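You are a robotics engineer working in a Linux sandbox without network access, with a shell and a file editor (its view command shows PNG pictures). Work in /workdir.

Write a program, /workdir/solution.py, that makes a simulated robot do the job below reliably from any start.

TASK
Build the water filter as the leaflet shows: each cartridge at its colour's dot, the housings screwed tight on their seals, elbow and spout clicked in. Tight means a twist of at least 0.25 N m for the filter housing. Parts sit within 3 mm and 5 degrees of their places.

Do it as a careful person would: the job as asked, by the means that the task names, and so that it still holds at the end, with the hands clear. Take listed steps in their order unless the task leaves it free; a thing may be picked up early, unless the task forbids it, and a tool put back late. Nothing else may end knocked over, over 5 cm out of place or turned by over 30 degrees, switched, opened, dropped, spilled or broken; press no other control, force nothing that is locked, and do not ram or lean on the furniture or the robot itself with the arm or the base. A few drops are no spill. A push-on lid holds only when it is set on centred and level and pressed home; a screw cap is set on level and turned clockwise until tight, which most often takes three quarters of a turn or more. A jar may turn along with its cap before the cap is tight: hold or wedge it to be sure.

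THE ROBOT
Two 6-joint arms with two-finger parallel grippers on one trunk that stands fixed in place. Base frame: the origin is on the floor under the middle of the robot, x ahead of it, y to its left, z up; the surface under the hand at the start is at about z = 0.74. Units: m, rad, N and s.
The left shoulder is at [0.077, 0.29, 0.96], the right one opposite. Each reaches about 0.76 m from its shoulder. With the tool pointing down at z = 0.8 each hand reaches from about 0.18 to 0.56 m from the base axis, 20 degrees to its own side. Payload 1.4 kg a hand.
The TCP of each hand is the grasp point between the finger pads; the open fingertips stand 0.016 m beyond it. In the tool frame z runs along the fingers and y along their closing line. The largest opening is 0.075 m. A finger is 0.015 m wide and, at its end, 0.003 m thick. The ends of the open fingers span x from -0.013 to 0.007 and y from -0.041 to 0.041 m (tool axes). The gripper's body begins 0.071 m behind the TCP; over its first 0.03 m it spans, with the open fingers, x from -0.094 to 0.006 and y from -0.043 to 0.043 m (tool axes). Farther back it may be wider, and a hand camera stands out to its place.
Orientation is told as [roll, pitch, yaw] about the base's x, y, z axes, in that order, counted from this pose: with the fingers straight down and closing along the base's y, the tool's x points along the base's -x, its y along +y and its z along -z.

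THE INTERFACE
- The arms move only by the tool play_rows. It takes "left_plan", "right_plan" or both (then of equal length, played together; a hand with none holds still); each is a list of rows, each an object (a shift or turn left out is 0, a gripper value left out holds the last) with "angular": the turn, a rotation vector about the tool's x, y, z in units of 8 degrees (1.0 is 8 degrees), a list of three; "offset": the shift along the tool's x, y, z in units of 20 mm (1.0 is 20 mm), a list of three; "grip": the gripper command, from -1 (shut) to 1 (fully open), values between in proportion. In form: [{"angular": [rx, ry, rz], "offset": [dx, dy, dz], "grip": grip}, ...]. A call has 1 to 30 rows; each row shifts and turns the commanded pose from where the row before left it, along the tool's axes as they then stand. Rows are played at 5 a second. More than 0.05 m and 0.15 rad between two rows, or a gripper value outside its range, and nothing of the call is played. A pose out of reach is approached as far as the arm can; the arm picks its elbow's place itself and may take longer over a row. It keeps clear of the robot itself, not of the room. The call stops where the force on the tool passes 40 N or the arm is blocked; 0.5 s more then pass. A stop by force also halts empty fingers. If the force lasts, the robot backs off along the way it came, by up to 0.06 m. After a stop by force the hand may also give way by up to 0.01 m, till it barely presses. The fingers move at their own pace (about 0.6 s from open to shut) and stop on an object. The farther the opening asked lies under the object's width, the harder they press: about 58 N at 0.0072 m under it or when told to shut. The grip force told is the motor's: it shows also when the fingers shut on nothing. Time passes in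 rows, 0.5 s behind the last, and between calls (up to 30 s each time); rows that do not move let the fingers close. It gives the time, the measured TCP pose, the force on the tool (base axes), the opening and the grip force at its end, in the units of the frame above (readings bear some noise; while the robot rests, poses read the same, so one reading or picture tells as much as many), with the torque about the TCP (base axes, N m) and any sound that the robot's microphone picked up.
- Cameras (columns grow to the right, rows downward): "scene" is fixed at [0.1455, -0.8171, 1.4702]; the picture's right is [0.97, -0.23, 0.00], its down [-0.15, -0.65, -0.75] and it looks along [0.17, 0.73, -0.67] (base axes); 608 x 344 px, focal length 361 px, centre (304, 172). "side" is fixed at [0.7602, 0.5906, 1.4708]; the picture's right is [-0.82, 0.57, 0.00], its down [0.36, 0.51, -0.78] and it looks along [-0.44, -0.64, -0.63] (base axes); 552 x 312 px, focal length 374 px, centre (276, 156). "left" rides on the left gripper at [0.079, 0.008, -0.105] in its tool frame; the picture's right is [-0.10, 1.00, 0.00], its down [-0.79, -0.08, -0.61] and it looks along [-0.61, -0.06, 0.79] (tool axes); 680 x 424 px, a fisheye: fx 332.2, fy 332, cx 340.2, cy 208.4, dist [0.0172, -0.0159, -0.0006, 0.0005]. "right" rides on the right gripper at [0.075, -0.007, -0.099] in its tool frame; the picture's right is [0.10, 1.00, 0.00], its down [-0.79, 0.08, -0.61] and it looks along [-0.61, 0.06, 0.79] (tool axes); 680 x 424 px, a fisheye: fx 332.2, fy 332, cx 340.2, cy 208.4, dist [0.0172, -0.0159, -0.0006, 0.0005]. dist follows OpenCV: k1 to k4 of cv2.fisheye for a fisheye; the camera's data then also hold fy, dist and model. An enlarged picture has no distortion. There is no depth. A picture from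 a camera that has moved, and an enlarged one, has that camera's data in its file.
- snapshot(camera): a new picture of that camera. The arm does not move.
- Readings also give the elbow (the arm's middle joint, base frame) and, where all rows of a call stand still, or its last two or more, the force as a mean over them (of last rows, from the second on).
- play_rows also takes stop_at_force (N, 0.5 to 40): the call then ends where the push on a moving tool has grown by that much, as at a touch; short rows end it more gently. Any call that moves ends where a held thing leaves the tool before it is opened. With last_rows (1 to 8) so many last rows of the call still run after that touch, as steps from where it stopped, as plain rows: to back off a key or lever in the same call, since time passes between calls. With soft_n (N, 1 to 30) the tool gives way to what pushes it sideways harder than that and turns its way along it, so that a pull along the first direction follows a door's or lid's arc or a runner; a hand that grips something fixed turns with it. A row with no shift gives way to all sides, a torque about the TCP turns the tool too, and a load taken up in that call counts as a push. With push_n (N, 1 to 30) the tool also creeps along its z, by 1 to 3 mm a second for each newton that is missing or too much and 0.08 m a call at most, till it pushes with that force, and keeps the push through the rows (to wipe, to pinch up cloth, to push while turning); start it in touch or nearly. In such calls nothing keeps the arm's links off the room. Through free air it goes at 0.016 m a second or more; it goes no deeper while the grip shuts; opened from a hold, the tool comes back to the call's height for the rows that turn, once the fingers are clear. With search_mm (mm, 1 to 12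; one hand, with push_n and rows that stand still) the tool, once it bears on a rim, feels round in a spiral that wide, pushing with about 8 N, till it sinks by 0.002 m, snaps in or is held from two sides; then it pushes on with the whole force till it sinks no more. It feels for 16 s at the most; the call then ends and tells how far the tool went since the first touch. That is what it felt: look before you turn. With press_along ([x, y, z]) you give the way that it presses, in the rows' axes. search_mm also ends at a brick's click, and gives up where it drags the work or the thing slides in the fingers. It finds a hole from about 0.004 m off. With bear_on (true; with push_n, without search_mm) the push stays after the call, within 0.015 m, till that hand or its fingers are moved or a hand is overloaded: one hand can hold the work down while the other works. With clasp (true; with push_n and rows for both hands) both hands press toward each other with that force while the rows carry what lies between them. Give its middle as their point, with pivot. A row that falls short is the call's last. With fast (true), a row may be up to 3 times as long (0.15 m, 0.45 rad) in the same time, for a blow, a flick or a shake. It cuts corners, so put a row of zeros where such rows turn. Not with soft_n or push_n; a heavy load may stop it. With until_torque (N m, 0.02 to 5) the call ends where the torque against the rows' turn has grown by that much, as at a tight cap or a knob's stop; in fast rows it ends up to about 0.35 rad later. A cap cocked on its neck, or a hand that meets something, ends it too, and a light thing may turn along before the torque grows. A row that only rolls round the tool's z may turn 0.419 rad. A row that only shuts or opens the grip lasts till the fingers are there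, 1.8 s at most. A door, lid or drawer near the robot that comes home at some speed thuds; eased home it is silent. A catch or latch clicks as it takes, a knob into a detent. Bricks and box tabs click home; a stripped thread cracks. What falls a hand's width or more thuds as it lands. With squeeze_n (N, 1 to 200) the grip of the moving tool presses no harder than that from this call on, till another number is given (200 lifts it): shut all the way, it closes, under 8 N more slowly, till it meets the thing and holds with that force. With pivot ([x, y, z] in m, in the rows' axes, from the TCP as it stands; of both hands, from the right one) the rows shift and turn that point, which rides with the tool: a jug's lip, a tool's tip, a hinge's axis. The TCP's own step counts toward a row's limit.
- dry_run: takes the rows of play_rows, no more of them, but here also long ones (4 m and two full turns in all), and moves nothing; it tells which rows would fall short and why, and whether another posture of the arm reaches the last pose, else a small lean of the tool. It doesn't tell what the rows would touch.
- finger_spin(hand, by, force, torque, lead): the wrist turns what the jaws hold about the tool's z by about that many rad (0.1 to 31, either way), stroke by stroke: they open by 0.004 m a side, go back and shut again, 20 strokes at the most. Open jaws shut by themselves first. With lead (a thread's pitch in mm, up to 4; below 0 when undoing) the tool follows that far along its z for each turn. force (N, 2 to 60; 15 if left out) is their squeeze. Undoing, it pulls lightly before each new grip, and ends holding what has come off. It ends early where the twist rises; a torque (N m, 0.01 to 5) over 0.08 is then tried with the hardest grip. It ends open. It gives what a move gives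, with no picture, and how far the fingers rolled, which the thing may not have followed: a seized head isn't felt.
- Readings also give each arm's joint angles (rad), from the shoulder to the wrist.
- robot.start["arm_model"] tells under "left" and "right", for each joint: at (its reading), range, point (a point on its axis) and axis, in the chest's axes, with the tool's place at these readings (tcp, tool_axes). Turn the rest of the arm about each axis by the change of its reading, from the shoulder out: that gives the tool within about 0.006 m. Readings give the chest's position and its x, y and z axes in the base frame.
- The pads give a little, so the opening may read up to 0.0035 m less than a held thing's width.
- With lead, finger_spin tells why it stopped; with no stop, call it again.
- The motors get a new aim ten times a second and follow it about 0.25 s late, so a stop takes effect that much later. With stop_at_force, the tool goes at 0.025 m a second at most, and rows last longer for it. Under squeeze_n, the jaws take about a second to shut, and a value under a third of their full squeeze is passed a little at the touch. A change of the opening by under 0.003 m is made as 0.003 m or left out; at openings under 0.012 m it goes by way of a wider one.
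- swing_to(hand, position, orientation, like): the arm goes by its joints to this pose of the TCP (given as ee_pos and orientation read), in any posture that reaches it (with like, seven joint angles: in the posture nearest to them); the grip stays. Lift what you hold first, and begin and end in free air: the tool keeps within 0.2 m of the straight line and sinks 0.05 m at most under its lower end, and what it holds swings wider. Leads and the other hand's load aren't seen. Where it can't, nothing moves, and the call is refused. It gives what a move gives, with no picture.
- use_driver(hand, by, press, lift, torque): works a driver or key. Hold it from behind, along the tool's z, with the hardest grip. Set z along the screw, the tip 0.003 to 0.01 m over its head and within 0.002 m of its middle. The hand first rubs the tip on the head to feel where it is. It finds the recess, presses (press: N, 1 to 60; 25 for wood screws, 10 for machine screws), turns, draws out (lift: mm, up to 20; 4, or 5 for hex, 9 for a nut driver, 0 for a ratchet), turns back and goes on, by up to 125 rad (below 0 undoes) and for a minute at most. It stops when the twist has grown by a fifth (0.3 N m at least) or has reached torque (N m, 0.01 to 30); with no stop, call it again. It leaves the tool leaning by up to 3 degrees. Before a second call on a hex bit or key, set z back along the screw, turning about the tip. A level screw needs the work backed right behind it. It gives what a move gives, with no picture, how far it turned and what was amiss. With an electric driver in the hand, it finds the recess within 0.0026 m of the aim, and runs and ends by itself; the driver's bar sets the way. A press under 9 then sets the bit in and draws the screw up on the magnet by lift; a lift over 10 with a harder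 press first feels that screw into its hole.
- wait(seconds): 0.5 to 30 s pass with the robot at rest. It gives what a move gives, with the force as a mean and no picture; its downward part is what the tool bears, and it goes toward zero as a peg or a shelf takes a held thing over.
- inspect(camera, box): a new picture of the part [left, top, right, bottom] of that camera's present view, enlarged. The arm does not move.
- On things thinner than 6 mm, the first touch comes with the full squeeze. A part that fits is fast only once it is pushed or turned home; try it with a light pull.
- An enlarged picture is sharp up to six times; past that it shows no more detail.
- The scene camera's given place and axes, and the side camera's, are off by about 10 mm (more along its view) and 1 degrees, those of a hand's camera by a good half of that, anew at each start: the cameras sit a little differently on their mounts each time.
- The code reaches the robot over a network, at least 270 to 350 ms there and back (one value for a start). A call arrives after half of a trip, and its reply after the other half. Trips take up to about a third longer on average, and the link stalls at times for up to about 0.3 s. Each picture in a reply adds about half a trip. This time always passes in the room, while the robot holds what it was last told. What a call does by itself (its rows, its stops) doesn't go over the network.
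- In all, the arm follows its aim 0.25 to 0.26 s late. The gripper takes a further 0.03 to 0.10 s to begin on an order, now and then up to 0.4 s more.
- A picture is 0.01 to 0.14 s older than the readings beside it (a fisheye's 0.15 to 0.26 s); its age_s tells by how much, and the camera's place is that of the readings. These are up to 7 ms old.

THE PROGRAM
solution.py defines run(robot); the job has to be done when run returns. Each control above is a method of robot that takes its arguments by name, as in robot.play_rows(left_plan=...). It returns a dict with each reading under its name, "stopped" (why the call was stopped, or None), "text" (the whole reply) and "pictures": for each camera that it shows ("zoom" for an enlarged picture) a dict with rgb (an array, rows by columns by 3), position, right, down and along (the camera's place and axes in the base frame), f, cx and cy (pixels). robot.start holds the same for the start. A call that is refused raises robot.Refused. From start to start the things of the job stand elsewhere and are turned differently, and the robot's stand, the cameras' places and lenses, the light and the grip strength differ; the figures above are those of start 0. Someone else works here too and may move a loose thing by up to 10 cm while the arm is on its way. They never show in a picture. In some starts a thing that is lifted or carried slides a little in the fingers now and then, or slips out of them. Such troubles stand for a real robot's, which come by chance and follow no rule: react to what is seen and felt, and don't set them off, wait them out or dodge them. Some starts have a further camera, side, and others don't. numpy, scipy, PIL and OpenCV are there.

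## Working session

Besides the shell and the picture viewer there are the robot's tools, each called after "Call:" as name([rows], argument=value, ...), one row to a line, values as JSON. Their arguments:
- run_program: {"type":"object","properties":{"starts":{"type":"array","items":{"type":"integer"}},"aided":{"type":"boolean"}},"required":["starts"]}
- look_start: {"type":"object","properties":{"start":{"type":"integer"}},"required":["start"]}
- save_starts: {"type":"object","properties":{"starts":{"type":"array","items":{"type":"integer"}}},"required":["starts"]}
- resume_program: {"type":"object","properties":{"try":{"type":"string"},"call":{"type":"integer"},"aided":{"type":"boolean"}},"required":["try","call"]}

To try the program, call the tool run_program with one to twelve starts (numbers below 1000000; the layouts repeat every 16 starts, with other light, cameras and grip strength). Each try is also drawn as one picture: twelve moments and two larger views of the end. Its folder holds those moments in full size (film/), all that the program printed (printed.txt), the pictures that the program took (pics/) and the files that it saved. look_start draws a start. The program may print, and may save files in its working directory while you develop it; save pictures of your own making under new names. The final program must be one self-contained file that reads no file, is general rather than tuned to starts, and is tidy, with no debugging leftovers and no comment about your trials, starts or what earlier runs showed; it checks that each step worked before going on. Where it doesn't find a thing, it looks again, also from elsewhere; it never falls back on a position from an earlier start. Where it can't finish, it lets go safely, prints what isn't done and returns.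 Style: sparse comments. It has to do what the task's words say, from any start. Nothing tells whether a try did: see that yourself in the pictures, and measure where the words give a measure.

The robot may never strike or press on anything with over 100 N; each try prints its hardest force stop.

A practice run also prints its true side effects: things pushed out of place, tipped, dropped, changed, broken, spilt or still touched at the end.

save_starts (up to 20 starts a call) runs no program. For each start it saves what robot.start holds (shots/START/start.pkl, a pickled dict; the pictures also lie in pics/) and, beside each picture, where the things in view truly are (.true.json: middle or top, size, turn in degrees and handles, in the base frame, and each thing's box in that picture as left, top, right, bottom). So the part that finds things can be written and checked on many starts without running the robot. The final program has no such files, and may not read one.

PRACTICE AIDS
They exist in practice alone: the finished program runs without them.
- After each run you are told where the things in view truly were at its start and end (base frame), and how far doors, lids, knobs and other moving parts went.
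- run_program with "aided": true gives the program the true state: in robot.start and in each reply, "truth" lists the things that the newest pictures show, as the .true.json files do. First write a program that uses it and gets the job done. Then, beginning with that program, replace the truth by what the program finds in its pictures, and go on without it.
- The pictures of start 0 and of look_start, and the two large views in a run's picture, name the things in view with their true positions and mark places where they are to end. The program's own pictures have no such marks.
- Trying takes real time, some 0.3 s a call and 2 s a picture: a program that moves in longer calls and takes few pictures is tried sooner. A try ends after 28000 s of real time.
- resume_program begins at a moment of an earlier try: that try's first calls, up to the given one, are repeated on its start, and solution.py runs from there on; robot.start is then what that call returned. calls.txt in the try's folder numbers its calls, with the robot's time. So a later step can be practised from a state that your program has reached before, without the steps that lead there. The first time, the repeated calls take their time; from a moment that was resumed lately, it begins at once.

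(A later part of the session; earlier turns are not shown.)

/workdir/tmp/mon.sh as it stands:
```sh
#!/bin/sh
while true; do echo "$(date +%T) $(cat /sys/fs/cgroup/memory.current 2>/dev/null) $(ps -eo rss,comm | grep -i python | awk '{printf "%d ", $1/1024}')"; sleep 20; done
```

Call:
run_program(starts=[48,49,51,53,62,50,52,54,56,58,60,63], aided=true)

```text
start 48: the program ran to its end; ended at 2039 s after 971 calls; force stops 0; side effects: none; picture: runs/048_start48/film.png
truly, at the start (base frame, m): water filter base middle [0.56, 0.073, 0.77], turned -94.0 degrees; red seal middle [0.22, 0.035, 0.751], turned -86.0 degrees; white filter cartridge middle [0.27, -0.461, 0.789], turned 1.0 degrees; red seal middle [0.227, -0.054, 0.751], turned -86.0 degrees; black filter cartridge middle [0.313, -0.314, 0.789], turned 12.0 degrees; red seal middle [0.234, -0.144, 0.751], turned -86.0 degrees; green filter cartridge middle [0.337, -0.447, 0.789], turned 48.0 degrees; filter housing middle [0.292, 0.15, 0.769], turned -91.0 degrees; filter housing middle [0.327, 0.36, 0.769], turned 28.0 degrees; filter housing middle [0.426, 0.126, 0.769], turned 106.0 degrees; swan-neck spout middle [0.487, -0.237, 0.747], turned -93.0 degrees; blue inlet elbow middle [0.434, -0.491, 0.748], turned -124.0 degrees; wooden rest middle [0.227, -0.054, 0.744], turned -86.0 degrees; leaflet middle [0.746, -0.07, 0.873], turned -91.0 degrees
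truly, at the end (base frame, m): water filter base middle [0.558, 0.072, 0.77], turned -95.0 degrees; red seal middle [0.559, -0.02, 0.772], turned 46.0 degrees; white filter cartridge middle [0.574, 0.163, 0.835], turned 86.0 degrees; red seal middle [0.575, 0.163, 0.772], turned 74.0 degrees; black filter cartridge middle [0.566, 0.072, 0.835], turned 87.0 degrees; red seal middle [0.566, 0.072, 0.772], turned 150.0 degrees; green filter cartridge middle [0.558, -0.02, 0.835], turned 13.0 degrees; filter housing middle [0.566, 0.071, 0.832], turned 178.0 degrees; filter housing middle [0.558, -0.02, 0.832], turned 166.0 degrees; filter housing middle [0.574, 0.163, 0.832], turned 79.0 degrees; swan-neck spout middle [0.549, -0.122, 0.865], turned -95.0 degrees; blue inlet elbow middle [0.579, 0.231, 0.794], turned -93.0 degrees

start 49: the program ran to its end; ended at 516 s after 194 calls; force stops 0; side effects: none; picture: runs/048_start49/film.png
truly, at the start (base frame, m): water filter base middle [0.469, 0.025, 0.77], turned 131.0 degrees; red seal middle [0.258, 0.098, 0.751], turned -91.0 degrees; white filter cartridge middle [0.223, -0.382, 0.789], turned 133.0 degrees; red seal middle [0.256, 0.008, 0.751], turned -91.0 degrees; black filter cartridge middle [0.316, -0.201, 0.789], turned 120.0 degrees; red seal middle [0.255, -0.082, 0.751], turned -91.0 degrees; green filter cartridge middle [0.31, -0.397, 0.789], turned -3.0 degrees; filter housing middle [0.241, 0.23, 0.769], turned -35.0 degrees; filter housing middle [0.273, 0.408, 0.769], turned 39.0 degrees; filter housing middle [0.485, 0.29, 0.769], turned 146.0 degrees; swan-neck spout middle [0.493, -0.259, 0.747], turned -86.0 degrees; blue inlet elbow middle [0.407, -0.403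, 0.748], turned -104.0 degrees; wooden rest middle [0.256, 0.008, 0.744], turned -91.0 degrees; tall plate hoop middle [0.39, -0.812, 0.798], turned -90.0 degrees; leaflet middle [0.745, 0.02, 0.873], turned -91.0 degrees; low plate hoop middle [0.39, -0.847, 0.782], turned -90.0 degrees
truly, at the end (base frame, m): water filter base middle [0.469, 0.025, 0.77], turned 131.0 degrees; red seal middle [0.257, 0.099, 0.751], turned -91.0 degrees; white filter cartridge middle [0.223, -0.382, 0.789], turned 133.0 degrees; red seal middle [0.256, 0.009, 0.751], turned -91.0 degrees; black filter cartridge middle [0.316, -0.201, 0.789], turned 120.0 degrees; red seal middle [0.467, 0.018, 0.782], turned 161.0 degrees; green filter cartridge middle [0.31, -0.397, 0.789], turned -3.0 degrees; filter housing middle [0.241, 0.23, 0.769], turned -35.0 degrees; filter housing middle [0.273, 0.408, 0.769], turned 39.0 degrees; filter housing middle [0.485, 0.29, 0.769], turned 146.0 degrees; swan-neck spout middle [0.493, -0.259, 0.747], turned -86.0 degrees; blue inlet elbow middle [0.407, -0.403, 0.748], turned -104.0 degrees
EXC

start 51: the program ran to its end; ended at 1803 s after 847 calls; force stops 0; side effects: none; picture: runs/048_start51/film.png
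truly, at the start (base frame, m): water filter base middle [0.467, 0.0, 0.77], turned 59.0 degrees; red seal middle [0.234, 0.078, 0.751], turned -84.0 degrees; white filter cartridge middle [0.291, -0.294, 0.789], turned -8.0 degrees; red seal middle [0.244, -0.012, 0.751], turned -84.0 degrees; black filter cartridge middle [0.252, -0.196, 0.789], turned 57.0 degrees; red seal middle [0.254, -0.101, 0.751], turned -84.0 degrees; green filter cartridge middle [0.366, -0.345, 0.789], turned -101.0 degrees; filter housing middle [0.251, 0.244, 0.769], turned -170.0 degrees; filter housing middle [0.314, 0.374, 0.769], turned -14.0 degrees; filter housing middle [0.471, 0.264, 0.769], turned -92.0 degrees; swan-neck spout middle [0.455, -0.247, 0.747], turned -90.0 degrees; blue inlet elbow middle [0.56, -0.38, 0.748], turned -123.0 degrees; wooden rest middle [0.244, -0.012, 0.744], turned -84.0 degrees; leaflet middle [0.721, -0.001, 0.873], turned -91.0 degrees
truly, at the end (base frame, m): water filter base middle [0.468, 0.0, 0.77], turned 59.0 degrees; red seal middle [0.509, 0.084, 0.772], turned 64.0 degrees; white filter cartridge middle [0.414, -0.074, 0.835], turned 51.0 degrees; red seal middle [0.461, 0.005, 0.772], turned -46.0 degrees; black filter cartridge middle [0.461, 0.004, 0.835], turned 156.0 degrees; red seal middle [0.413, -0.074, 0.772], turned -125.0 degrees; green filter cartridge middle [0.509, 0.083, 0.835], turned 17.0 degrees; filter housing middle [0.461, 0.004, 0.832], turned -116.0 degrees; filter housing middle [0.509, 0.083, 0.832], turned 102.0 degrees; filter housing middle [0.413, -0.074, 0.832], turned 150.0 degrees; swan-neck spout middle [0.562, 0.17, 0.865], turned 58.0 degrees; blue inlet elbow middle [0.378, -0.132, 0.794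], turned 61.0 degrees

start 53: the program ran to its end; ended at 1931 s after 938 calls; force stops 0; side effects: none; picture: runs/048_start53/film.png
truly, at the start (base frame, m): water filter base middle [0.578, -0.045, 0.77], turned -105.0 degrees; red seal middle [0.326, 0.014, 0.751], turned -94.0 degrees; white filter cartridge middle [0.344, -0.442, 0.789], turned 53.0 degrees; red seal middle [0.319, -0.075, 0.751], turned -94.0 degrees; black filter cartridge middle [0.347, -0.262, 0.789], turned 109.0 degrees; red seal middle [0.312, -0.165, 0.751], turned -94.0 degrees; green filter cartridge middle [0.424, -0.388, 0.789], turned 95.0 degrees; filter housing middle [0.298, 0.197, 0.769], turned -3.0 degrees; filter housing middle [0.515, 0.329, 0.769], turned -39.0 degrees; filter housing middle [0.444, 0.188, 0.769], turned -140.0 degrees; swan-neck spout middle [0.505, -0.299, 0.747], turned -91.0 degrees; blue inlet elbow middle [0.506, -0.441, 0.748], turned -59.0 degrees; wooden rest middle [0.319, -0.075, 0.744], turned -94.0 degrees
truly, at the end (base frame, m): water filter base middle [0.576, -0.046, 0.77], turned -105.0 degrees; red seal middle [0.56, -0.137, 0.772], turned 8.0 degrees; white filter cartridge middle [0.608, 0.041, 0.835], turned 42.0 degrees; red seal middle [0.608, 0.04, 0.772], turned 131.0 degrees; black filter cartridge middle [0.584, -0.048, 0.835], turned 144.0 degrees; red seal middle [0.584, -0.047, 0.772], turned -177.0 degrees; green filter cartridge middle [0.561, -0.136, 0.835], turned 31.0 degrees; filter housing middle [0.608, 0.041, 0.832], turned 178.0 degrees; filter housing middle [0.584, -0.048, 0.832], turned 168.0 degrees; filter housing middle [0.56, -0.137, 0.832], turned -91.0 degrees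; swan-neck spout middle [0.534, -0.235, 0.865], turned -105.0 degrees; blue inlet elbow middle [0.625, 0.107, 0.794], turned -104.0 degrees

start 62: the program ran to its end; ended at 2144 s after 789 calls; force stops 0; side effects: none; picture: runs/048_start62/film.png
truly, at the start (base frame, m): water filter base middle [0.469, -0.017, 0.77], turned 119.0 degrees; red seal middle [0.25, 0.01, 0.751], turned -92.0 degrees; white filter cartridge middle [0.318, -0.269, 0.789], turned -72.0 degrees; red seal middle [0.246, -0.08, 0.751], turned -92.0 degrees; black filter cartridge middle [0.245, -0.259, 0.789], turned 75.0 degrees; red seal middle [0.243, -0.17, 0.751], turned -92.0 degrees; green filter cartridge middle [0.486, -0.511, 0.789], turned -166.0 degrees; filter housing middle [0.276, 0.254, 0.769], turned 163.0 degrees; filter housing middle [0.411, 0.375, 0.769], turned -164.0 degrees; filter housing middle [0.506, 0.237, 0.769], turned -35.0 degrees; swan-neck spout middle [0.506, -0.319, 0.747], turned -88.0 degrees; blue inlet elbow middle [0.312, -0.363, 0.748], turned -83.0 degrees; wooden rest middle [0.246, -0.08, 0.744], turned -92.0 degrees
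truly, at the end (base frame, m): water filter base middle [0.469, -0.017, 0.77], turned 119.0 degrees; red seal middle [0.25, 0.01, 0.751], turned -92.0 degrees; white filter cartridge middle [0.318, -0.269, 0.789], turned -72.0 degrees; red seal middle [0.246, -0.08, 0.751], turned -92.0 degrees; black filter cartridge middle [0.245, -0.259, 0.789], turned 75.0 degrees; red seal middle [0.243, -0.17, 0.751], turned -92.0 degrees; green filter cartridge middle [0.486, -0.511, 0.789], turned -166.0 degrees; filter housing middle [0.276, 0.254, 0.769], turned 163.0 degrees; filter housing middle [0.411, 0.375, 0.769], turned -164.0 degrees; filter housing middle [0.506, 0.237, 0.769], turned -35.0 degrees; swan-neck spout middle [0.506, -0.319, 0.747], turned -88.0 degrees; blue inlet elbow middle [0.312, -0.363, 0.748], turned -83.0 degrees
EXC

start 50: the program ran to its end; ended at 1764 s after 838 calls; force stops 0; side effects: none; picture: runs/048_start50/film.png
truly, at the start (base frame, m): water filter base middle [0.49, -0.016, 0.77], turned -90.0 degrees; red seal middle [0.259, -0.004, 0.751], turned -95.0 degrees; white filter cartridge middle [0.249, -0.478, 0.789], turned 151.0 degrees; red seal middle [0.252, -0.094, 0.751], turned -95.0 degrees; black filter cartridge middle [0.237, -0.276, 0.789], turned 157.0 degrees; red seal middle [0.245, -0.183, 0.751], turned -95.0 degrees; green filter cartridge middle [0.391, -0.497, 0.789], turned -150.0 degrees; filter housing middle [0.199, 0.168, 0.769], turned 90.0 degrees; filter housing middle [0.233, 0.315, 0.798], turned -80.0 degrees; filter housing middle [0.343, 0.156, 0.769], turned -180.0 degrees; swan-neck spout middle [0.477, -0.286, 0.747], turned -89.0 degrees; blue inlet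 elbow middle [0.444, -0.38, 0.748], turned -62.0 degrees; wooden rest middle [0.252, -0.094, 0.744], turned -95.0 degrees
truly, at the end (base frame, m): water filter base middle [0.489, -0.016, 0.77], turned -89.0 degrees; red seal middle [0.499, -0.108, 0.772], turned 12.0 degrees; white filter cartridge middle [0.497, 0.076, 0.835], turned -49.0 degrees; red seal middle [0.497, 0.076, 0.772], turned 166.0 degrees; black filter cartridge middle [0.498, -0.016, 0.835], turned -174.0 degrees; red seal middle [0.498, -0.015, 0.772], turned -147.0 degrees; green filter cartridge middle [0.498, -0.108, 0.835], turned 161.0 degrees; filter housing middle [0.498, -0.108, 0.832], turned 144.0 degrees; filter housing middle [0.497, -0.016, 0.832], turned -176.0 degrees; filter housing middle [0.496, 0.076, 0.832], turned -177.0 degrees; swan-neck spout middle [0.514, -0.207, 0.865], turned -69.0 degrees; blue inlet elbow middle [0.495, 0.144, 0.794], turned -89.0 degrees

start 52: the program ran to its end; ended at 1316 s after 649 calls; force stops 0; side effects: none; picture: runs/048_start52/film.png
truly, at the start (base frame, m): water filter base middle [0.491, 0.054, 0.77], turned -89.0 degrees; red seal middle [0.36, 0.074, 0.751], turned -90.0 degrees; white filter cartridge middle [0.456, -0.34, 0.789], turned 118.0 degrees; red seal middle [0.36, -0.016, 0.751], turned -90.0 degrees; black filter cartridge middle [0.372, -0.185, 0.789], turned -150.0 degrees; red seal middle [0.36, -0.106, 0.751], turned -90.0 degrees; green filter cartridge middle [0.357, -0.326, 0.789], turned 12.0 degrees; filter housing middle [0.356, 0.335, 0.769], turned 27.0 degrees; filter housing middle [0.505, 0.492, 0.769], turned 94.0 degrees; filter housing middle [0.508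, 0.314, 0.769], turned 20.0 degrees; swan-neck spout middle [0.558, -0.195, 0.747], turned -94.0 degrees; blue inlet elbow middle [0.569, -0.308, 0.748], turned -119.0 degrees; wooden rest middle [0.36, -0.016, 0.744], turned -90.0 degrees
truly, at the end (base frame, m): water filter base middle [0.491, 0.055, 0.77], turned -89.0 degrees; red seal middle [0.497, 0.146, 0.772], turned -57.0 degrees; white filter cartridge middle [0.498, 0.147, 0.835], turned -121.0 degrees; red seal middle [0.5, 0.054, 0.772], turned -55.0 degrees; black filter cartridge middle [0.5, 0.055, 0.835], turned -128.0 degrees; red seal middle [0.502, -0.036, 0.772], turned -123.0 degrees; green filter cartridge middle [0.502, -0.037, 0.835], turned 73.0 degrees; filter housing middle [0.497, 0.147, 0.832], turned 122.0 degrees; filter housing middle [0.499, 0.055, 0.832], turned -166.0 degrees; filter housing middle [0.502, -0.037, 0.832], turned -179.0 degrees; swan-neck spout middle [0.504, -0.139, 0.865], turned -88.0 degrees; blue inlet elbow middle [0.495, 0.215, 0.794], turned -89.0 degrees

start 54: the program ran to its end; ended at 1982 s after 911 calls; force stops 0; side effects: none; picture: runs/048_start54/film.png
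truly, at the start (base frame, m): water filter base middle [0.511, 0.074, 0.77], turned -82.0 degrees; red seal middle [0.383, 0.145, 0.751], turned -100.0 degrees; white filter cartridge middle [0.418, -0.188, 0.789], turned -137.0 degrees; red seal middle [0.368, 0.056, 0.751], turned -100.0 degrees; black filter cartridge middle [0.328, -0.134, 0.789], turned -133.0 degrees; red seal middle [0.353, -0.033, 0.751], turned -100.0 degrees; green filter cartridge middle [0.396, -0.277, 0.789], turned 11.0 degrees; filter housing middle [0.33, 0.276, 0.769], turned -31.0 degrees; filter housing middle [0.528, 0.512, 0.769], turned -101.0 degrees; filter housing middle [0.58, 0.372, 0.769], turned -162.0 degrees; swan-neck spout middle [0.583, -0.199, 0.747], turned -97.0 degrees; blue inlet elbow middle [0.589, -0.302, 0.748], turned -116.0 degrees; wooden rest middle [0.368, 0.056, 0.744], turned -100.0 degrees
truly, at the end (base frame, m): water filter base middle [0.647, -0.212, 0.805], turned -136.0 degrees; red seal middle [0.712, -0.148, 0.796], turned -147.0 degrees; white filter cartridge middle [0.755, -0.193, 0.777], turned -144.0 degrees; red seal middle [0.646, -0.213, 0.797], turned -148.0 degrees; black filter cartridge middle [0.689, -0.257, 0.777], turned -160.0 degrees; green filter cartridge middle [0.623, -0.321, 0.777], turned 58.0 degrees; filter housing middle [0.621, -0.318, 0.781], turned -18.0 degrees; filter housing middle [0.687, -0.254, 0.781], turned -86.0 degrees; filter housing middle [0.753, -0.19, 0.781], turned 46.0 degrees; swan-neck spout middle [0.602, -0.257, 0.747], turned -60.0 degrees
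EXC

start 56: the program ran to its end; ended at 2001 s after 966 calls; force stops 0; side effects: none; picture: runs/048_start56/film.png
truly, at the start (base frame, m): water filter base middle [0.538, 0.059, 0.77], turned -73.0 degrees; red seal middle [0.333, 0.038, 0.751], turned -74.0 degrees; white filter cartridge middle [0.456, -0.365, 0.789], turned -100.0 degrees; red seal middle [0.358, -0.048, 0.751], turned -74.0 degrees; black filter cartridge middle [0.353, -0.226, 0.789], turned 46.0 degrees; red seal middle [0.383, -0.135, 0.751], turned -74.0 degrees; green filter cartridge middle [0.444, -0.514, 0.789], turned -36.0 degrees; filter housing middle [0.321, 0.224, 0.769], turned -16.0 degrees; filter housing middle [0.425, 0.418, 0.769], turned 4.0 degrees; filter housing middle [0.592, 0.315, 0.769], turned 166.0 degrees; swan-neck spout middle [0.67, -0.296, 0.747], turned -75.0 degrees; blue inlet elbow middle [0.518, -0.31, 0.748], turned -101.0 degrees; wooden rest middle [0.358, -0.048, 0.744], turned -74.0 degrees
truly, at the end (base frame, m): water filter base middle [0.539, 0.059, 0.77], turned -73.0 degrees; red seal middle [0.546, 0.061, 0.772], turned -46.0 degrees; white filter cartridge middle [0.52, 0.15, 0.835], turned 18.0 degrees; red seal middle [0.52, 0.149, 0.772], turned -175.0 degrees; black filter cartridge middle [0.547, 0.062, 0.835], turned 129.0 degrees; red seal middle [0.573, -0.026, 0.772], turned -118.0 degrees; green filter cartridge middle [0.573, -0.026, 0.835], turned -51.0 degrees; filter housing middle [0.546, 0.061, 0.832], turned -170.0 degrees; filter housing middle [0.573, -0.027, 0.832], turned 169.0 degrees; filter housing middle [0.52, 0.149, 0.832], turned 90.0 degrees; swan-neck spout middle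 [0.603, -0.124, 0.865], turned -74.0 degrees; blue inlet elbow middle [0.5, 0.214, 0.793], turned -74.0 degrees
EXC

start 58: the program ran to its end; ended at 1825 s after 899 calls; force stops 0; side effects: none; picture: runs/048_start58/film.png
truly, at the start (base frame, m): water filter base middle [0.6, 0.033, 0.77], turned 104.0 degrees; red seal middle [0.425, 0.133, 0.751], turned -98.0 degrees; white filter cartridge middle [0.36, -0.175, 0.789], turned -40.0 degrees; red seal middle [0.413, 0.044, 0.751], turned -98.0 degrees; black filter cartridge middle [0.434, -0.124, 0.789], turned -94.0 degrees; red seal middle [0.4, -0.045, 0.751], turned -98.0 degrees; green filter cartridge middle [0.375, -0.255, 0.789], turned -136.0 degrees; filter housing middle [0.356, 0.268, 0.769], turned 50.0 degrees; filter housing middle [0.405, 0.452, 0.769], turned -85.0 degrees; filter housing middle [0.535, 0.345, 0.769], turned 101.0 degrees; swan-neck spout middle [0.594, -0.247, 0.747], turned -89.0 degrees; blue inlet elbow middle [0.457, -0.315, 0.748], turned -74.0 degrees; wooden rest middle [0.413, 0.044, 0.744], turned -98.0 degrees
truly, at the end (base frame, m): water filter base middle [0.6, 0.034, 0.77], turned 104.0 degrees; red seal middle [0.571, 0.12, 0.772], turned -62.0 degrees; white filter cartridge middle [0.614, -0.058, 0.835], turned 37.0 degrees; red seal middle [0.613, -0.057, 0.772], turned -86.0 degrees; black filter cartridge middle [0.593, 0.032, 0.835], turned -21.0 degrees; red seal middle [0.593, 0.032, 0.772], turned -143.0 degrees; green filter cartridge middle [0.571, 0.121, 0.835], turned -67.0 degrees; filter housing middle [0.614, -0.058, 0.832], turned 177.0 degrees; filter housing middle [0.592, 0.032, 0.832], turned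 64.0 degrees; filter housing middle [0.571, 0.121, 0.832], turned -167.0 degrees; swan-neck spout middle [0.547, 0.22, 0.865], turned 104.0 degrees; blue inlet elbow middle [0.63, -0.124, 0.794], turned 104.0 degrees

start 60: the program ran to its end; ended at 1857 s after 891 calls; force stops 0; side effects: none; picture: runs/048_start60/film.png
truly, at the start (base frame, m): water filter base middle [0.557, -0.085, 0.77], turned 122.0 degrees; red seal middle [0.322, 0.006, 0.751], turned -92.0 degrees; white filter cartridge middle [0.362, -0.434, 0.789], turned 83.0 degrees; red seal middle [0.32, -0.083, 0.751], turned -92.0 degrees; black filter cartridge middle [0.407, -0.347, 0.789], turned -158.0 degrees; red seal middle [0.317, -0.173, 0.751], turned -92.0 degrees; green filter cartridge middle [0.442, -0.523, 0.789], turned 98.0 degrees; filter housing middle [0.328, 0.12, 0.769], turned -38.0 degrees; filter housing middle [0.553, 0.259, 0.769], turned -19.0 degrees; filter housing middle [0.483, 0.152, 0.769], turned 8.0 degrees; swan-neck spout middle [0.593, -0.335, 0.747], turned -91.0 degrees; blue inlet elbow middle [0.667, -0.423, 0.748], turned -78.0 degrees; wooden rest middle [0.32, -0.083, 0.744], turned -92.0 degrees
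truly, at the end (base frame, m): water filter base middle [0.511, -0.082, 0.77], turned 124.0 degrees; red seal middle [0.453, -0.01, 0.772], turned 31.0 degrees; white filter cartridge middle [0.556, -0.162, 0.835], turned 49.0 degrees; red seal middle [0.505, -0.086, 0.772], turned 23.0 degrees; black filter cartridge middle [0.504, -0.086, 0.835], turned -55.0 degrees; red seal middle [0.557, -0.163, 0.772], turned 180.0 degrees; green filter cartridge middle [0.452, -0.011, 0.835], turned 77.0 degrees; filter housing middle [0.556, -0.162, 0.832], turned -151.0 degrees; filter housing middle [0.452, -0.01, 0.832], turned 87.0 degrees; filter housing middle [0.504, -0.086, 0.832], turned -170.0 degrees; swan-neck spout middle [0.593, -0.335, 0.747], turned -91.0 degrees; blue inlet elbow middle [0.414, -0.234, 0.748], turned 32.0 degrees
EXC

start 63: the program ran to its end; ended at 1435 s after 703 calls; force stops 1, the hardest at 40 N; side effects: none; picture: runs/048_start63/film.png
truly, at the start (base frame, m): water filter base middle [0.4, -0.083, 0.77], turned -84.0 degrees; red seal middle [0.259, -0.009, 0.751], turned -84.0 degrees; white filter cartridge middle [0.287, -0.365, 0.789], turned 178.0 degrees; red seal middle [0.269, -0.098, 0.751], turned -84.0 degrees; black filter cartridge middle [0.233, -0.334, 0.789], turned -83.0 degrees; red seal middle [0.278, -0.188, 0.751], turned -84.0 degrees; green filter cartridge middle [0.373, -0.548, 0.789], turned 16.0 degrees; filter housing middle [0.265, 0.242, 0.769], turned 25.0 degrees; filter housing middle [0.424, 0.341, 0.769], turned -106.0 degrees; filter housing middle [0.45, 0.195, 0.769], turned 16.0 degrees; swan-neck spout middle [0.561, -0.361, 0.747], turned -93.0 degrees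; blue inlet elbow middle [0.487, -0.46, 0.748], turned -86.0 degrees; wooden rest middle [0.269, -0.098, 0.744], turned -84.0 degrees; leaflet middle [0.67, 0.016, 0.873], turned -88.0 degrees
truly, at the end (base frame, m): water filter base middle [0.4, -0.082, 0.77], turned -84.0 degrees; red seal middle [0.409, -0.081, 0.772], turned 7.0 degrees; white filter cartridge middle [0.399, 0.01, 0.835], turned 84.0 degrees; red seal middle [0.418, -0.172, 0.772], turned -9.0 degrees; black filter cartridge middle [0.409, -0.081, 0.835], turned -67.0 degrees; red seal middle [0.399, 0.01, 0.772], turned -123.0 degrees; green filter cartridge middle [0.418, -0.173, 0.835], turned 82.0 degrees; filter housing middle [0.408, -0.081, 0.832], turned 160.0 degrees; filter housing middle [0.399, 0.01, 0.832], turned 58.0 degrees; filter housing middle [0.418, -0.173, 0.832], turned 169.0 degrees; swan-neck spout middle [0.429, -0.274, 0.865], turned -84.0 degrees; blue inlet elbow middle [0.391, 0.078, 0.794], turned -83.0 degrees
```

```bash
cd /workdir; sort -k2 -n tmp/mon.txt | tail -2; pkill -f mon.sh; for s in 48 49 50 51 52 53 54 56 58 60 62 63; do echo "== $s"; grep -E "TROUBLE|STOPPED|hand over|missing|SOUND.*(thud|crack)" runs/048_start$s/note.txt | cut -c1-150; done
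```

```text
22:20:55  20 16 
22:21:15  20 
== 48
[53] missing ['housing']
[126] hand over seal right
[141] hand over seal left
[158] hand over seal right
[175] TROUBLE fit_seal Trouble('no way was found to pass the seal to the other hand') 
[175] TROUBLE fit_seal Trouble('no way was found to pass the seal to the other hand') 
[175] TROUBLE fit_seal Trouble('no way was found to pass the seal to the other hand') 
[206] TROUBLE fit_seal Lost('the seal is not where it was') 
[238] TROUBLE fit_seal Lost('the seal slipped out of the fingers') 
[355] hand over white cartridge right
[546] STOPPED stopped in row 4 (left hand): the torque grew by the amount asked; the commanded pose is now the measured one
[856] hand over elbow right
[946] TROUBLE plug_in Trouble('the spout did not snap in') 
== 49
[66] TROUBLE fit_seal Lost('the seal is not where it was') 
[90] missing ['seal']
[116] missing ['seal']
[142] missing ['seal']
[167] missing ['seal']
[167] TROUBLE fit_seal Trouble('not found: seal') 
[189] TROUBLE fit_seal Trouble('no way was found to take the seal') 
[189] TROUBLE fit_seal Trouble('no way was found to take the seal') 
[189] TROUBLE fit_seal Trouble('no way was found to take the seal') 
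[189] TROUBLE fit_seal Trouble('no way was found to take the seal') 
[192] TROUBLE fit_seal Lost('the seal is not where it was') 
== 50
[50] missing ['housing']
[76] missing ['housing']
[103] missing ['housing']
[421] STOPPED stopped in row 5 (right hand): the torque grew by the amount asked; the commanded pose is now the measured one
[516] STOPPED stopped in row 5 (left hand): the torque grew by the amount asked; the commanded pose is now the measured one
[608] STOPPED stopped in row 5 (right hand): the torque grew by the amount asked; the commanded pose is now the measured one
[626] hand over elbow right
[642] STOPPED stopped in row 1 (left hand): the held thing left the tool; the commanded pose is now the measured one
[642] SOUND heard: thud, thud ['stopped', 'text', 'time_s', 'chest position', 'chest axes', 'heard', 'truth', 'pictures']
[642] TROUBLE plug_in Lost('the elbow slipped out of the fingers') 
[672] hand over elbow right
[728] hand over spout right
[767] TROUBLE plug_in Trouble('the spout did not snap in') 
[787] TROUBLE plug_in Trouble('no free way for the left arm') 
[802] TROUBLE plug_in Trouble('no free way for the left arm') 
[817] TROUBLE plug_in Trouble('no free way for the left arm') 
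== 51
[267] hand over housing left
[355] STOPPED stopped in row 6 (left hand): the torque grew by the amount asked; the commanded pose is now the measured one
[446] STOPPED stopped in row 6 (right hand): the torque grew by the amount asked; the commanded pose is now the measured one
[538] STOPPED stopped in row 6 (left hand): the torque grew by the amount asked; the commanded pose is now the measured one
[560] hand over elbow right
[616] hand over spout right
[663] TROUBLE plug_in Trouble('the spout did not snap in') 
[689] TROUBLE plug_in Trouble('no free way for the right arm') 
[702] TROUBLE plug_in Lost('the spout is not where it was') 
[738] TROUBLE plug_in Lost('the spout is not where it was') 
[773] TROUBLE plug_in Lost('the spout is not where it was') 
[808] TROUBLE plug_in Lost('the spout is not where it was') 
== 52
[318] STOPPED stopped in row 6 (left hand): the torque grew by the amount asked; the commanded pose is now the measured one
[414] STOPPED stopped in row 5 (left hand): the torque grew by the amount asked; the commanded pose is now the measured one
[524] STOPPED stopped in row 7 (right hand): the torque grew by the amount asked; the commanded pose is now the measured one
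[542] hand over elbow right
[595] hand over spout right
== 53
[55] missing ['housing']
[483] STOPPED stopped in row 3 (right hand): the torque grew by the amount asked; the commanded pose is now the measured one
[764] STOPPED stopped in row 5 (right hand): the torque grew by the amount asked; the commanded pose is now the measured one
[782] hand over elbow right
[833] hand over spout right
[848] TROUBLE plug_in Lost('the spout is not where it was') 
[848] hand over spout right
[894] TROUBLE plug_in Trouble('the spout did not snap in') 
[916] TROUBLE plug_in Trouble('no free way for the left arm') 
== 54
[359] STOPPED stopped in row 4 (left hand): the torque grew by the amount asked; the commanded pose is now the measured one
[448] STOPPED stopped in row 6 (left hand): the torque grew by the amount asked; the commanded pose is now the measured one
[608] STOPPED stopped in row 7 (right hand): the torque grew by the amount asked; the commanded pose is now the measured one
[621] STOPPED stopped in row 21 (right hand): the arm was blocked; the commanded pose is now the measured one
[621] TROUBLE plug_in Stopped('the right arm was stopped in row 21 (right hand): the arm was blocked; the commanded pose is now the measured one') 
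[624] TROUBLE plug_in Lost('the elbow is not where it was') 
[627] STOPPED stopped in row 6 (right hand): the held thing left the tool; the commanded pose is now the measured one
[627] TROUBLE plug_in Stopped('the right arm was stopped in row 6 (right hand): the held thing left the tool; the commanded pose is now the measured o
[630] TROUBLE plug_in Lost('the elbow is not where it was') 
[665] missing ['elbow']
[689] missing ['elbow']
[713] missing ['elbow']
[739] missing ['elbow']
[739] TROUBLE plug_in Trouble('not found: elbow') 
[761] missing ['elbow']
[784] missing ['elbow']
[806] missing ['elbow']
[826] missing ['elbow']
[826] TROUBLE plug_in Trouble('not found: elbow') 
[847] missing ['elbow']
[868] missing ['elbow']
[888] missing ['elbow']
[909] missing ['elbow']
[909] TROUBLE plug_in Trouble('not found: elbow') 
    raise Trouble('not found: ' + ', '.join(t.name for t in self.missing()))
== 56
[389] STOPPED stopped in row 3 (left hand): the torque grew by the amount asked; the commanded pose is now the measured one
[480] STOPPED stopped in row 7 (left hand): the torque grew by the amount asked; the commanded pose is now the measured one
[627] STOPPED stopped in row 3 (right hand): the torque grew by the amount asked; the commanded pose is now the measured one
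[640] TROUBLE plug_in Lost('the elbow is not where it was') 
[674] hand over elbow right
[725] hand over spout right
[781] TROUBLE plug_in Trouble('the spout did not snap in') 
[802] TROUBLE plug_in Trouble('a pose is out of reach of the right arm') 
[828] TROUBLE plug_in Lost('the base is not where it was') 
[861] TROUBLE plug_in Lost('the base is not where it was') 
[895] TROUBLE plug_in Lost('the base is not where it was') 
[931] TROUBLE plug_in Lost('the base is not where it was') 
[964] TROUBLE plug_in Lost('the base is not where it was') 
== 58
[50] missing ['housing']
[72] missing ['housing']
[297] TROUBLE fit_housing Lost('the housing is not where it was') 
[327] hand over housing left
[469] STOPPED stopped in row 6 (left hand): the torque grew by the amount asked; the commanded pose is now the measured one
[759] STOPPED stopped in row 7 (left hand): the torque grew by the amount asked; the commanded pose is now the measured one
[781] hand over elbow right
[794] hand over elbow left
[852] hand over spout right
== 60
[532] STOPPED stopped in row 4 (right hand): the torque grew by the amount asked; the commanded pose is now the measured one
[555] hand over housing left
[657] STOPPED stopped in row 6 (right hand): the torque grew by the amount asked; the commanded pose is now the measured one
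[669] STOPPED stopped in row 7 (right hand): the held thing left the tool; the commanded pose is now the measured one
[669] TROUBLE plug_in Stopped('the right arm was stopped in row 7 (right hand): the held thing left the tool; the commanded pose is now the measured o
[679] hand over elbow right
[695] hand over elbow left
[721] TROUBLE plug_in Lost('the base is not where it was') 
[747] TROUBLE plug_in Lost('the base is not where it was') 
[783] hand over elbow right
[800] hand over elbow left
[816] hand over elbow right
[828] TROUBLE plug_in Lost('the elbow is not where it was') 
[834] TROUBLE plug_in Lost('the base is not where it was') 
[861] TROUBLE plug_in Lost('the base is not where it was') 
[889] TROUBLE plug_in Lost('the elbow is not where it was') 
== 62
[59] missing ['housing', 'housing']
[80] missing ['housing']
[114] missing ['housing']
[135] missing ['housing']
[135] TROUBLE survey Trouble('not found: housing') 
[168] missing ['housing']
[194] missing ['housing']
[216] missing ['housing']
[241] missing ['housing']
[241] TROUBLE survey Trouble('not found: housing') 
[274] missing ['housing']
[296] missing ['housing']
[316] missing ['housing']
[338] missing ['housing']
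[338] TROUBLE survey Trouble('not found: housing') 
[375] missing ['housing']
[410] missing ['housing']
[442] missing ['housing']
[463] missing ['housing']
[463] TROUBLE survey Trouble('not found: housing') 
[492] missing ['housing']
[523] missing ['housing']
[550] missing ['housing']
[573] missing ['housing']
[573] TROUBLE survey Trouble('not found: housing') 
[594] missing ['housing']
[622] missing ['housing']
[648] missing ['housing']
[670] missing ['housing']
[670] TROUBLE survey Trouble('not found: housing') 
[706] missing ['housing']
[736] missing ['housing']
[761] missing ['housing']
[787] missing ['housing']
[787] TROUBLE survey Trouble('not found: housing') 
    raise Trouble('not found: ' + ', '.join(t.name for t in self.missing()))
== 63
[362] STOPPED stopped in row 5 (right hand): the torque grew by the amount asked; the commanded pose is now the measured one
[451] STOPPED stopped in row 7 (left hand): the torque grew by the amount asked; the commanded pose is now the measured one
[545] STOPPED stopped in row 6 (right hand): the torque grew by the amount asked; the commanded pose is now the measured one
[564] hand over elbow right
[583] STOPPED stopped in row 15 (left hand): the force on the tool passed its limit at 40 N (the readings are from after the stop); the commanded pose
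[583] TROUBLE plug_in Stopped('the left arm was stopped in row 15 (left hand): the force on the tool passed its limit at 40 N (the readings are from a
[620] TROUBLE plug_in Lost('the spout is not where it was') 
[650] hand over spout right
```

```bash
cd /workdir; grep -vE "\] (base|sink)" runs/048_start54/note.txt | awk -F'[][]' '$2>=598 && $2<=630' | cut -c1-220; echo; grep -vE "\] (base|sink)" runs/048_start60/note.txt | awk -F'[][]' '$2>=655 && $2<=680' | cut -c1-220; sed -n '612,628p' runs/048_start54/calls.txt | cut -c1-200
```

```text
[603] turned 716 False [-0.79 -0.07 -5.42] [-0.3   0.32  0.07]
[608] STOPPED stopped in row 7 (right hand): the torque grew by the amount asked; the commanded pose is now the measured one
[608] turned 728 True [-0.79 -0.07 -5.42] [ 0.15 -0.19 -0.01]
[612] tighten 0.490549468155979 0.08378223451860393 [0.2794 0.2961 0.5404]
[613] tighten 0.537721533449544 0.08378223451860393 [ 0.6696 -0.17    0.6519]
[618] on base housing [0.71, 0.71] 219 [91.9896  7.7297 34.151   3.5588  1.5507  0.0002]
[619] DONE housing [('filter housing', [92.0, 8.3, 92.0], -179.0, [0.058, 0.058, 0.117]), ('filter housing', [0.1, 8.1, 92.0], -160.0, [0.058, 0.058, 0.117]), ('filter housing', [-91.7, 8.8, 92.0], 91.0, [0.058, 0.058, 0
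[619] CHECKPOINT
[621] STOPPED stopped in row 21 (right hand): the arm was blocked; the commanded pose is now the measured one
[621] TROUBLE plug_in Stopped('the right arm was stopped in row 21 (right hand): the arm was blocked; the commanded pose is now the measured one') 
[624] pick elbow right 0.0 [0. 0. 0.]
[624] TROUBLE plug_in Lost('the elbow is not where it was') 
[627] STOPPED stopped in row 6 (right hand): the held thing left the tool; the commanded pose is now the measured one
[627] TROUBLE plug_in Stopped('the right arm was stopped in row 6 (right hand): the held thing left the tool; the commanded pose is now the measured one') 
[630] pick elbow right 0.0 [0. 0. 0.]
[630] TROUBLE plug_in Lost('the elbow is not where it was') 

[657] STOPPED stopped in row 6 (right hand): the torque grew by the amount asked; the commanded pose is now the measured one
[657] turned 727 True [ 0.13  0.1  -0.15] [ 0.32 -0.32 -0.02]
[661] tighten 0.5549493469121863 0.08281878838063707 [-0.1077  0.8727  0.4993]
[666] on base housing [0.67, 0.68] 207 [91.401   8.2182 33.4303 -0.0876 -0.0811 -0.0001]
[667] DONE housing [('filter housing', [-92.6, 8.4, 92.0], -154.0, [0.058, 0.058, 0.117]), ('filter housing', [91.1, 8.0, 92.0], 85.0, [0.058, 0.058, 0.117]), ('filter housing', [-1.1, 7.7, 92.0], -172.0, [0.058, 0.058, 
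[667] CHECKPOINT
[669] STOPPED stopped in row 7 (right hand): the held thing left the tool; the commanded pose is now the measured one
[669] TROUBLE plug_in Stopped('the right arm was stopped in row 7 (right hand): the held thing left the tool; the commanded pose is now the measured one') 
[672] pick elbow right 0.86 [-1.4335 -0.3259  0.    ]
[677] seize [ 0.0072 -0.0096  0.9694  3.7069 -3.9337  1.891 ] 0.0311 0.032
[679] gauge elbow 0.89 47 [ -0.9788  -0.3103  -0.1494 -11.028  -10.9638  13.0072] [ 0.  0.  0. -0. -0.  0.  0. -0. -0.]
[679] hand over elbow right
612 1212.4 s play_rows
613 1214.0 s play_rows
614 1215.2 s play_rows
615 1216.8 s play_rows
616 1217.1 s inspect
617 1221.8 s play_rows
618 1222.1 s inspect
619 1223.1 s snapshot
620 1225.2 s play_rows
621 1230.8 s play_rows
622 1232.7 s play_rows
623 1234.5 s play_rows
624 1234.8 s inspect
625 1238.8 s wait
626 1243.8 s play_rows
627 1246.2 s play_rows
628 1248.1 s play_rows
```

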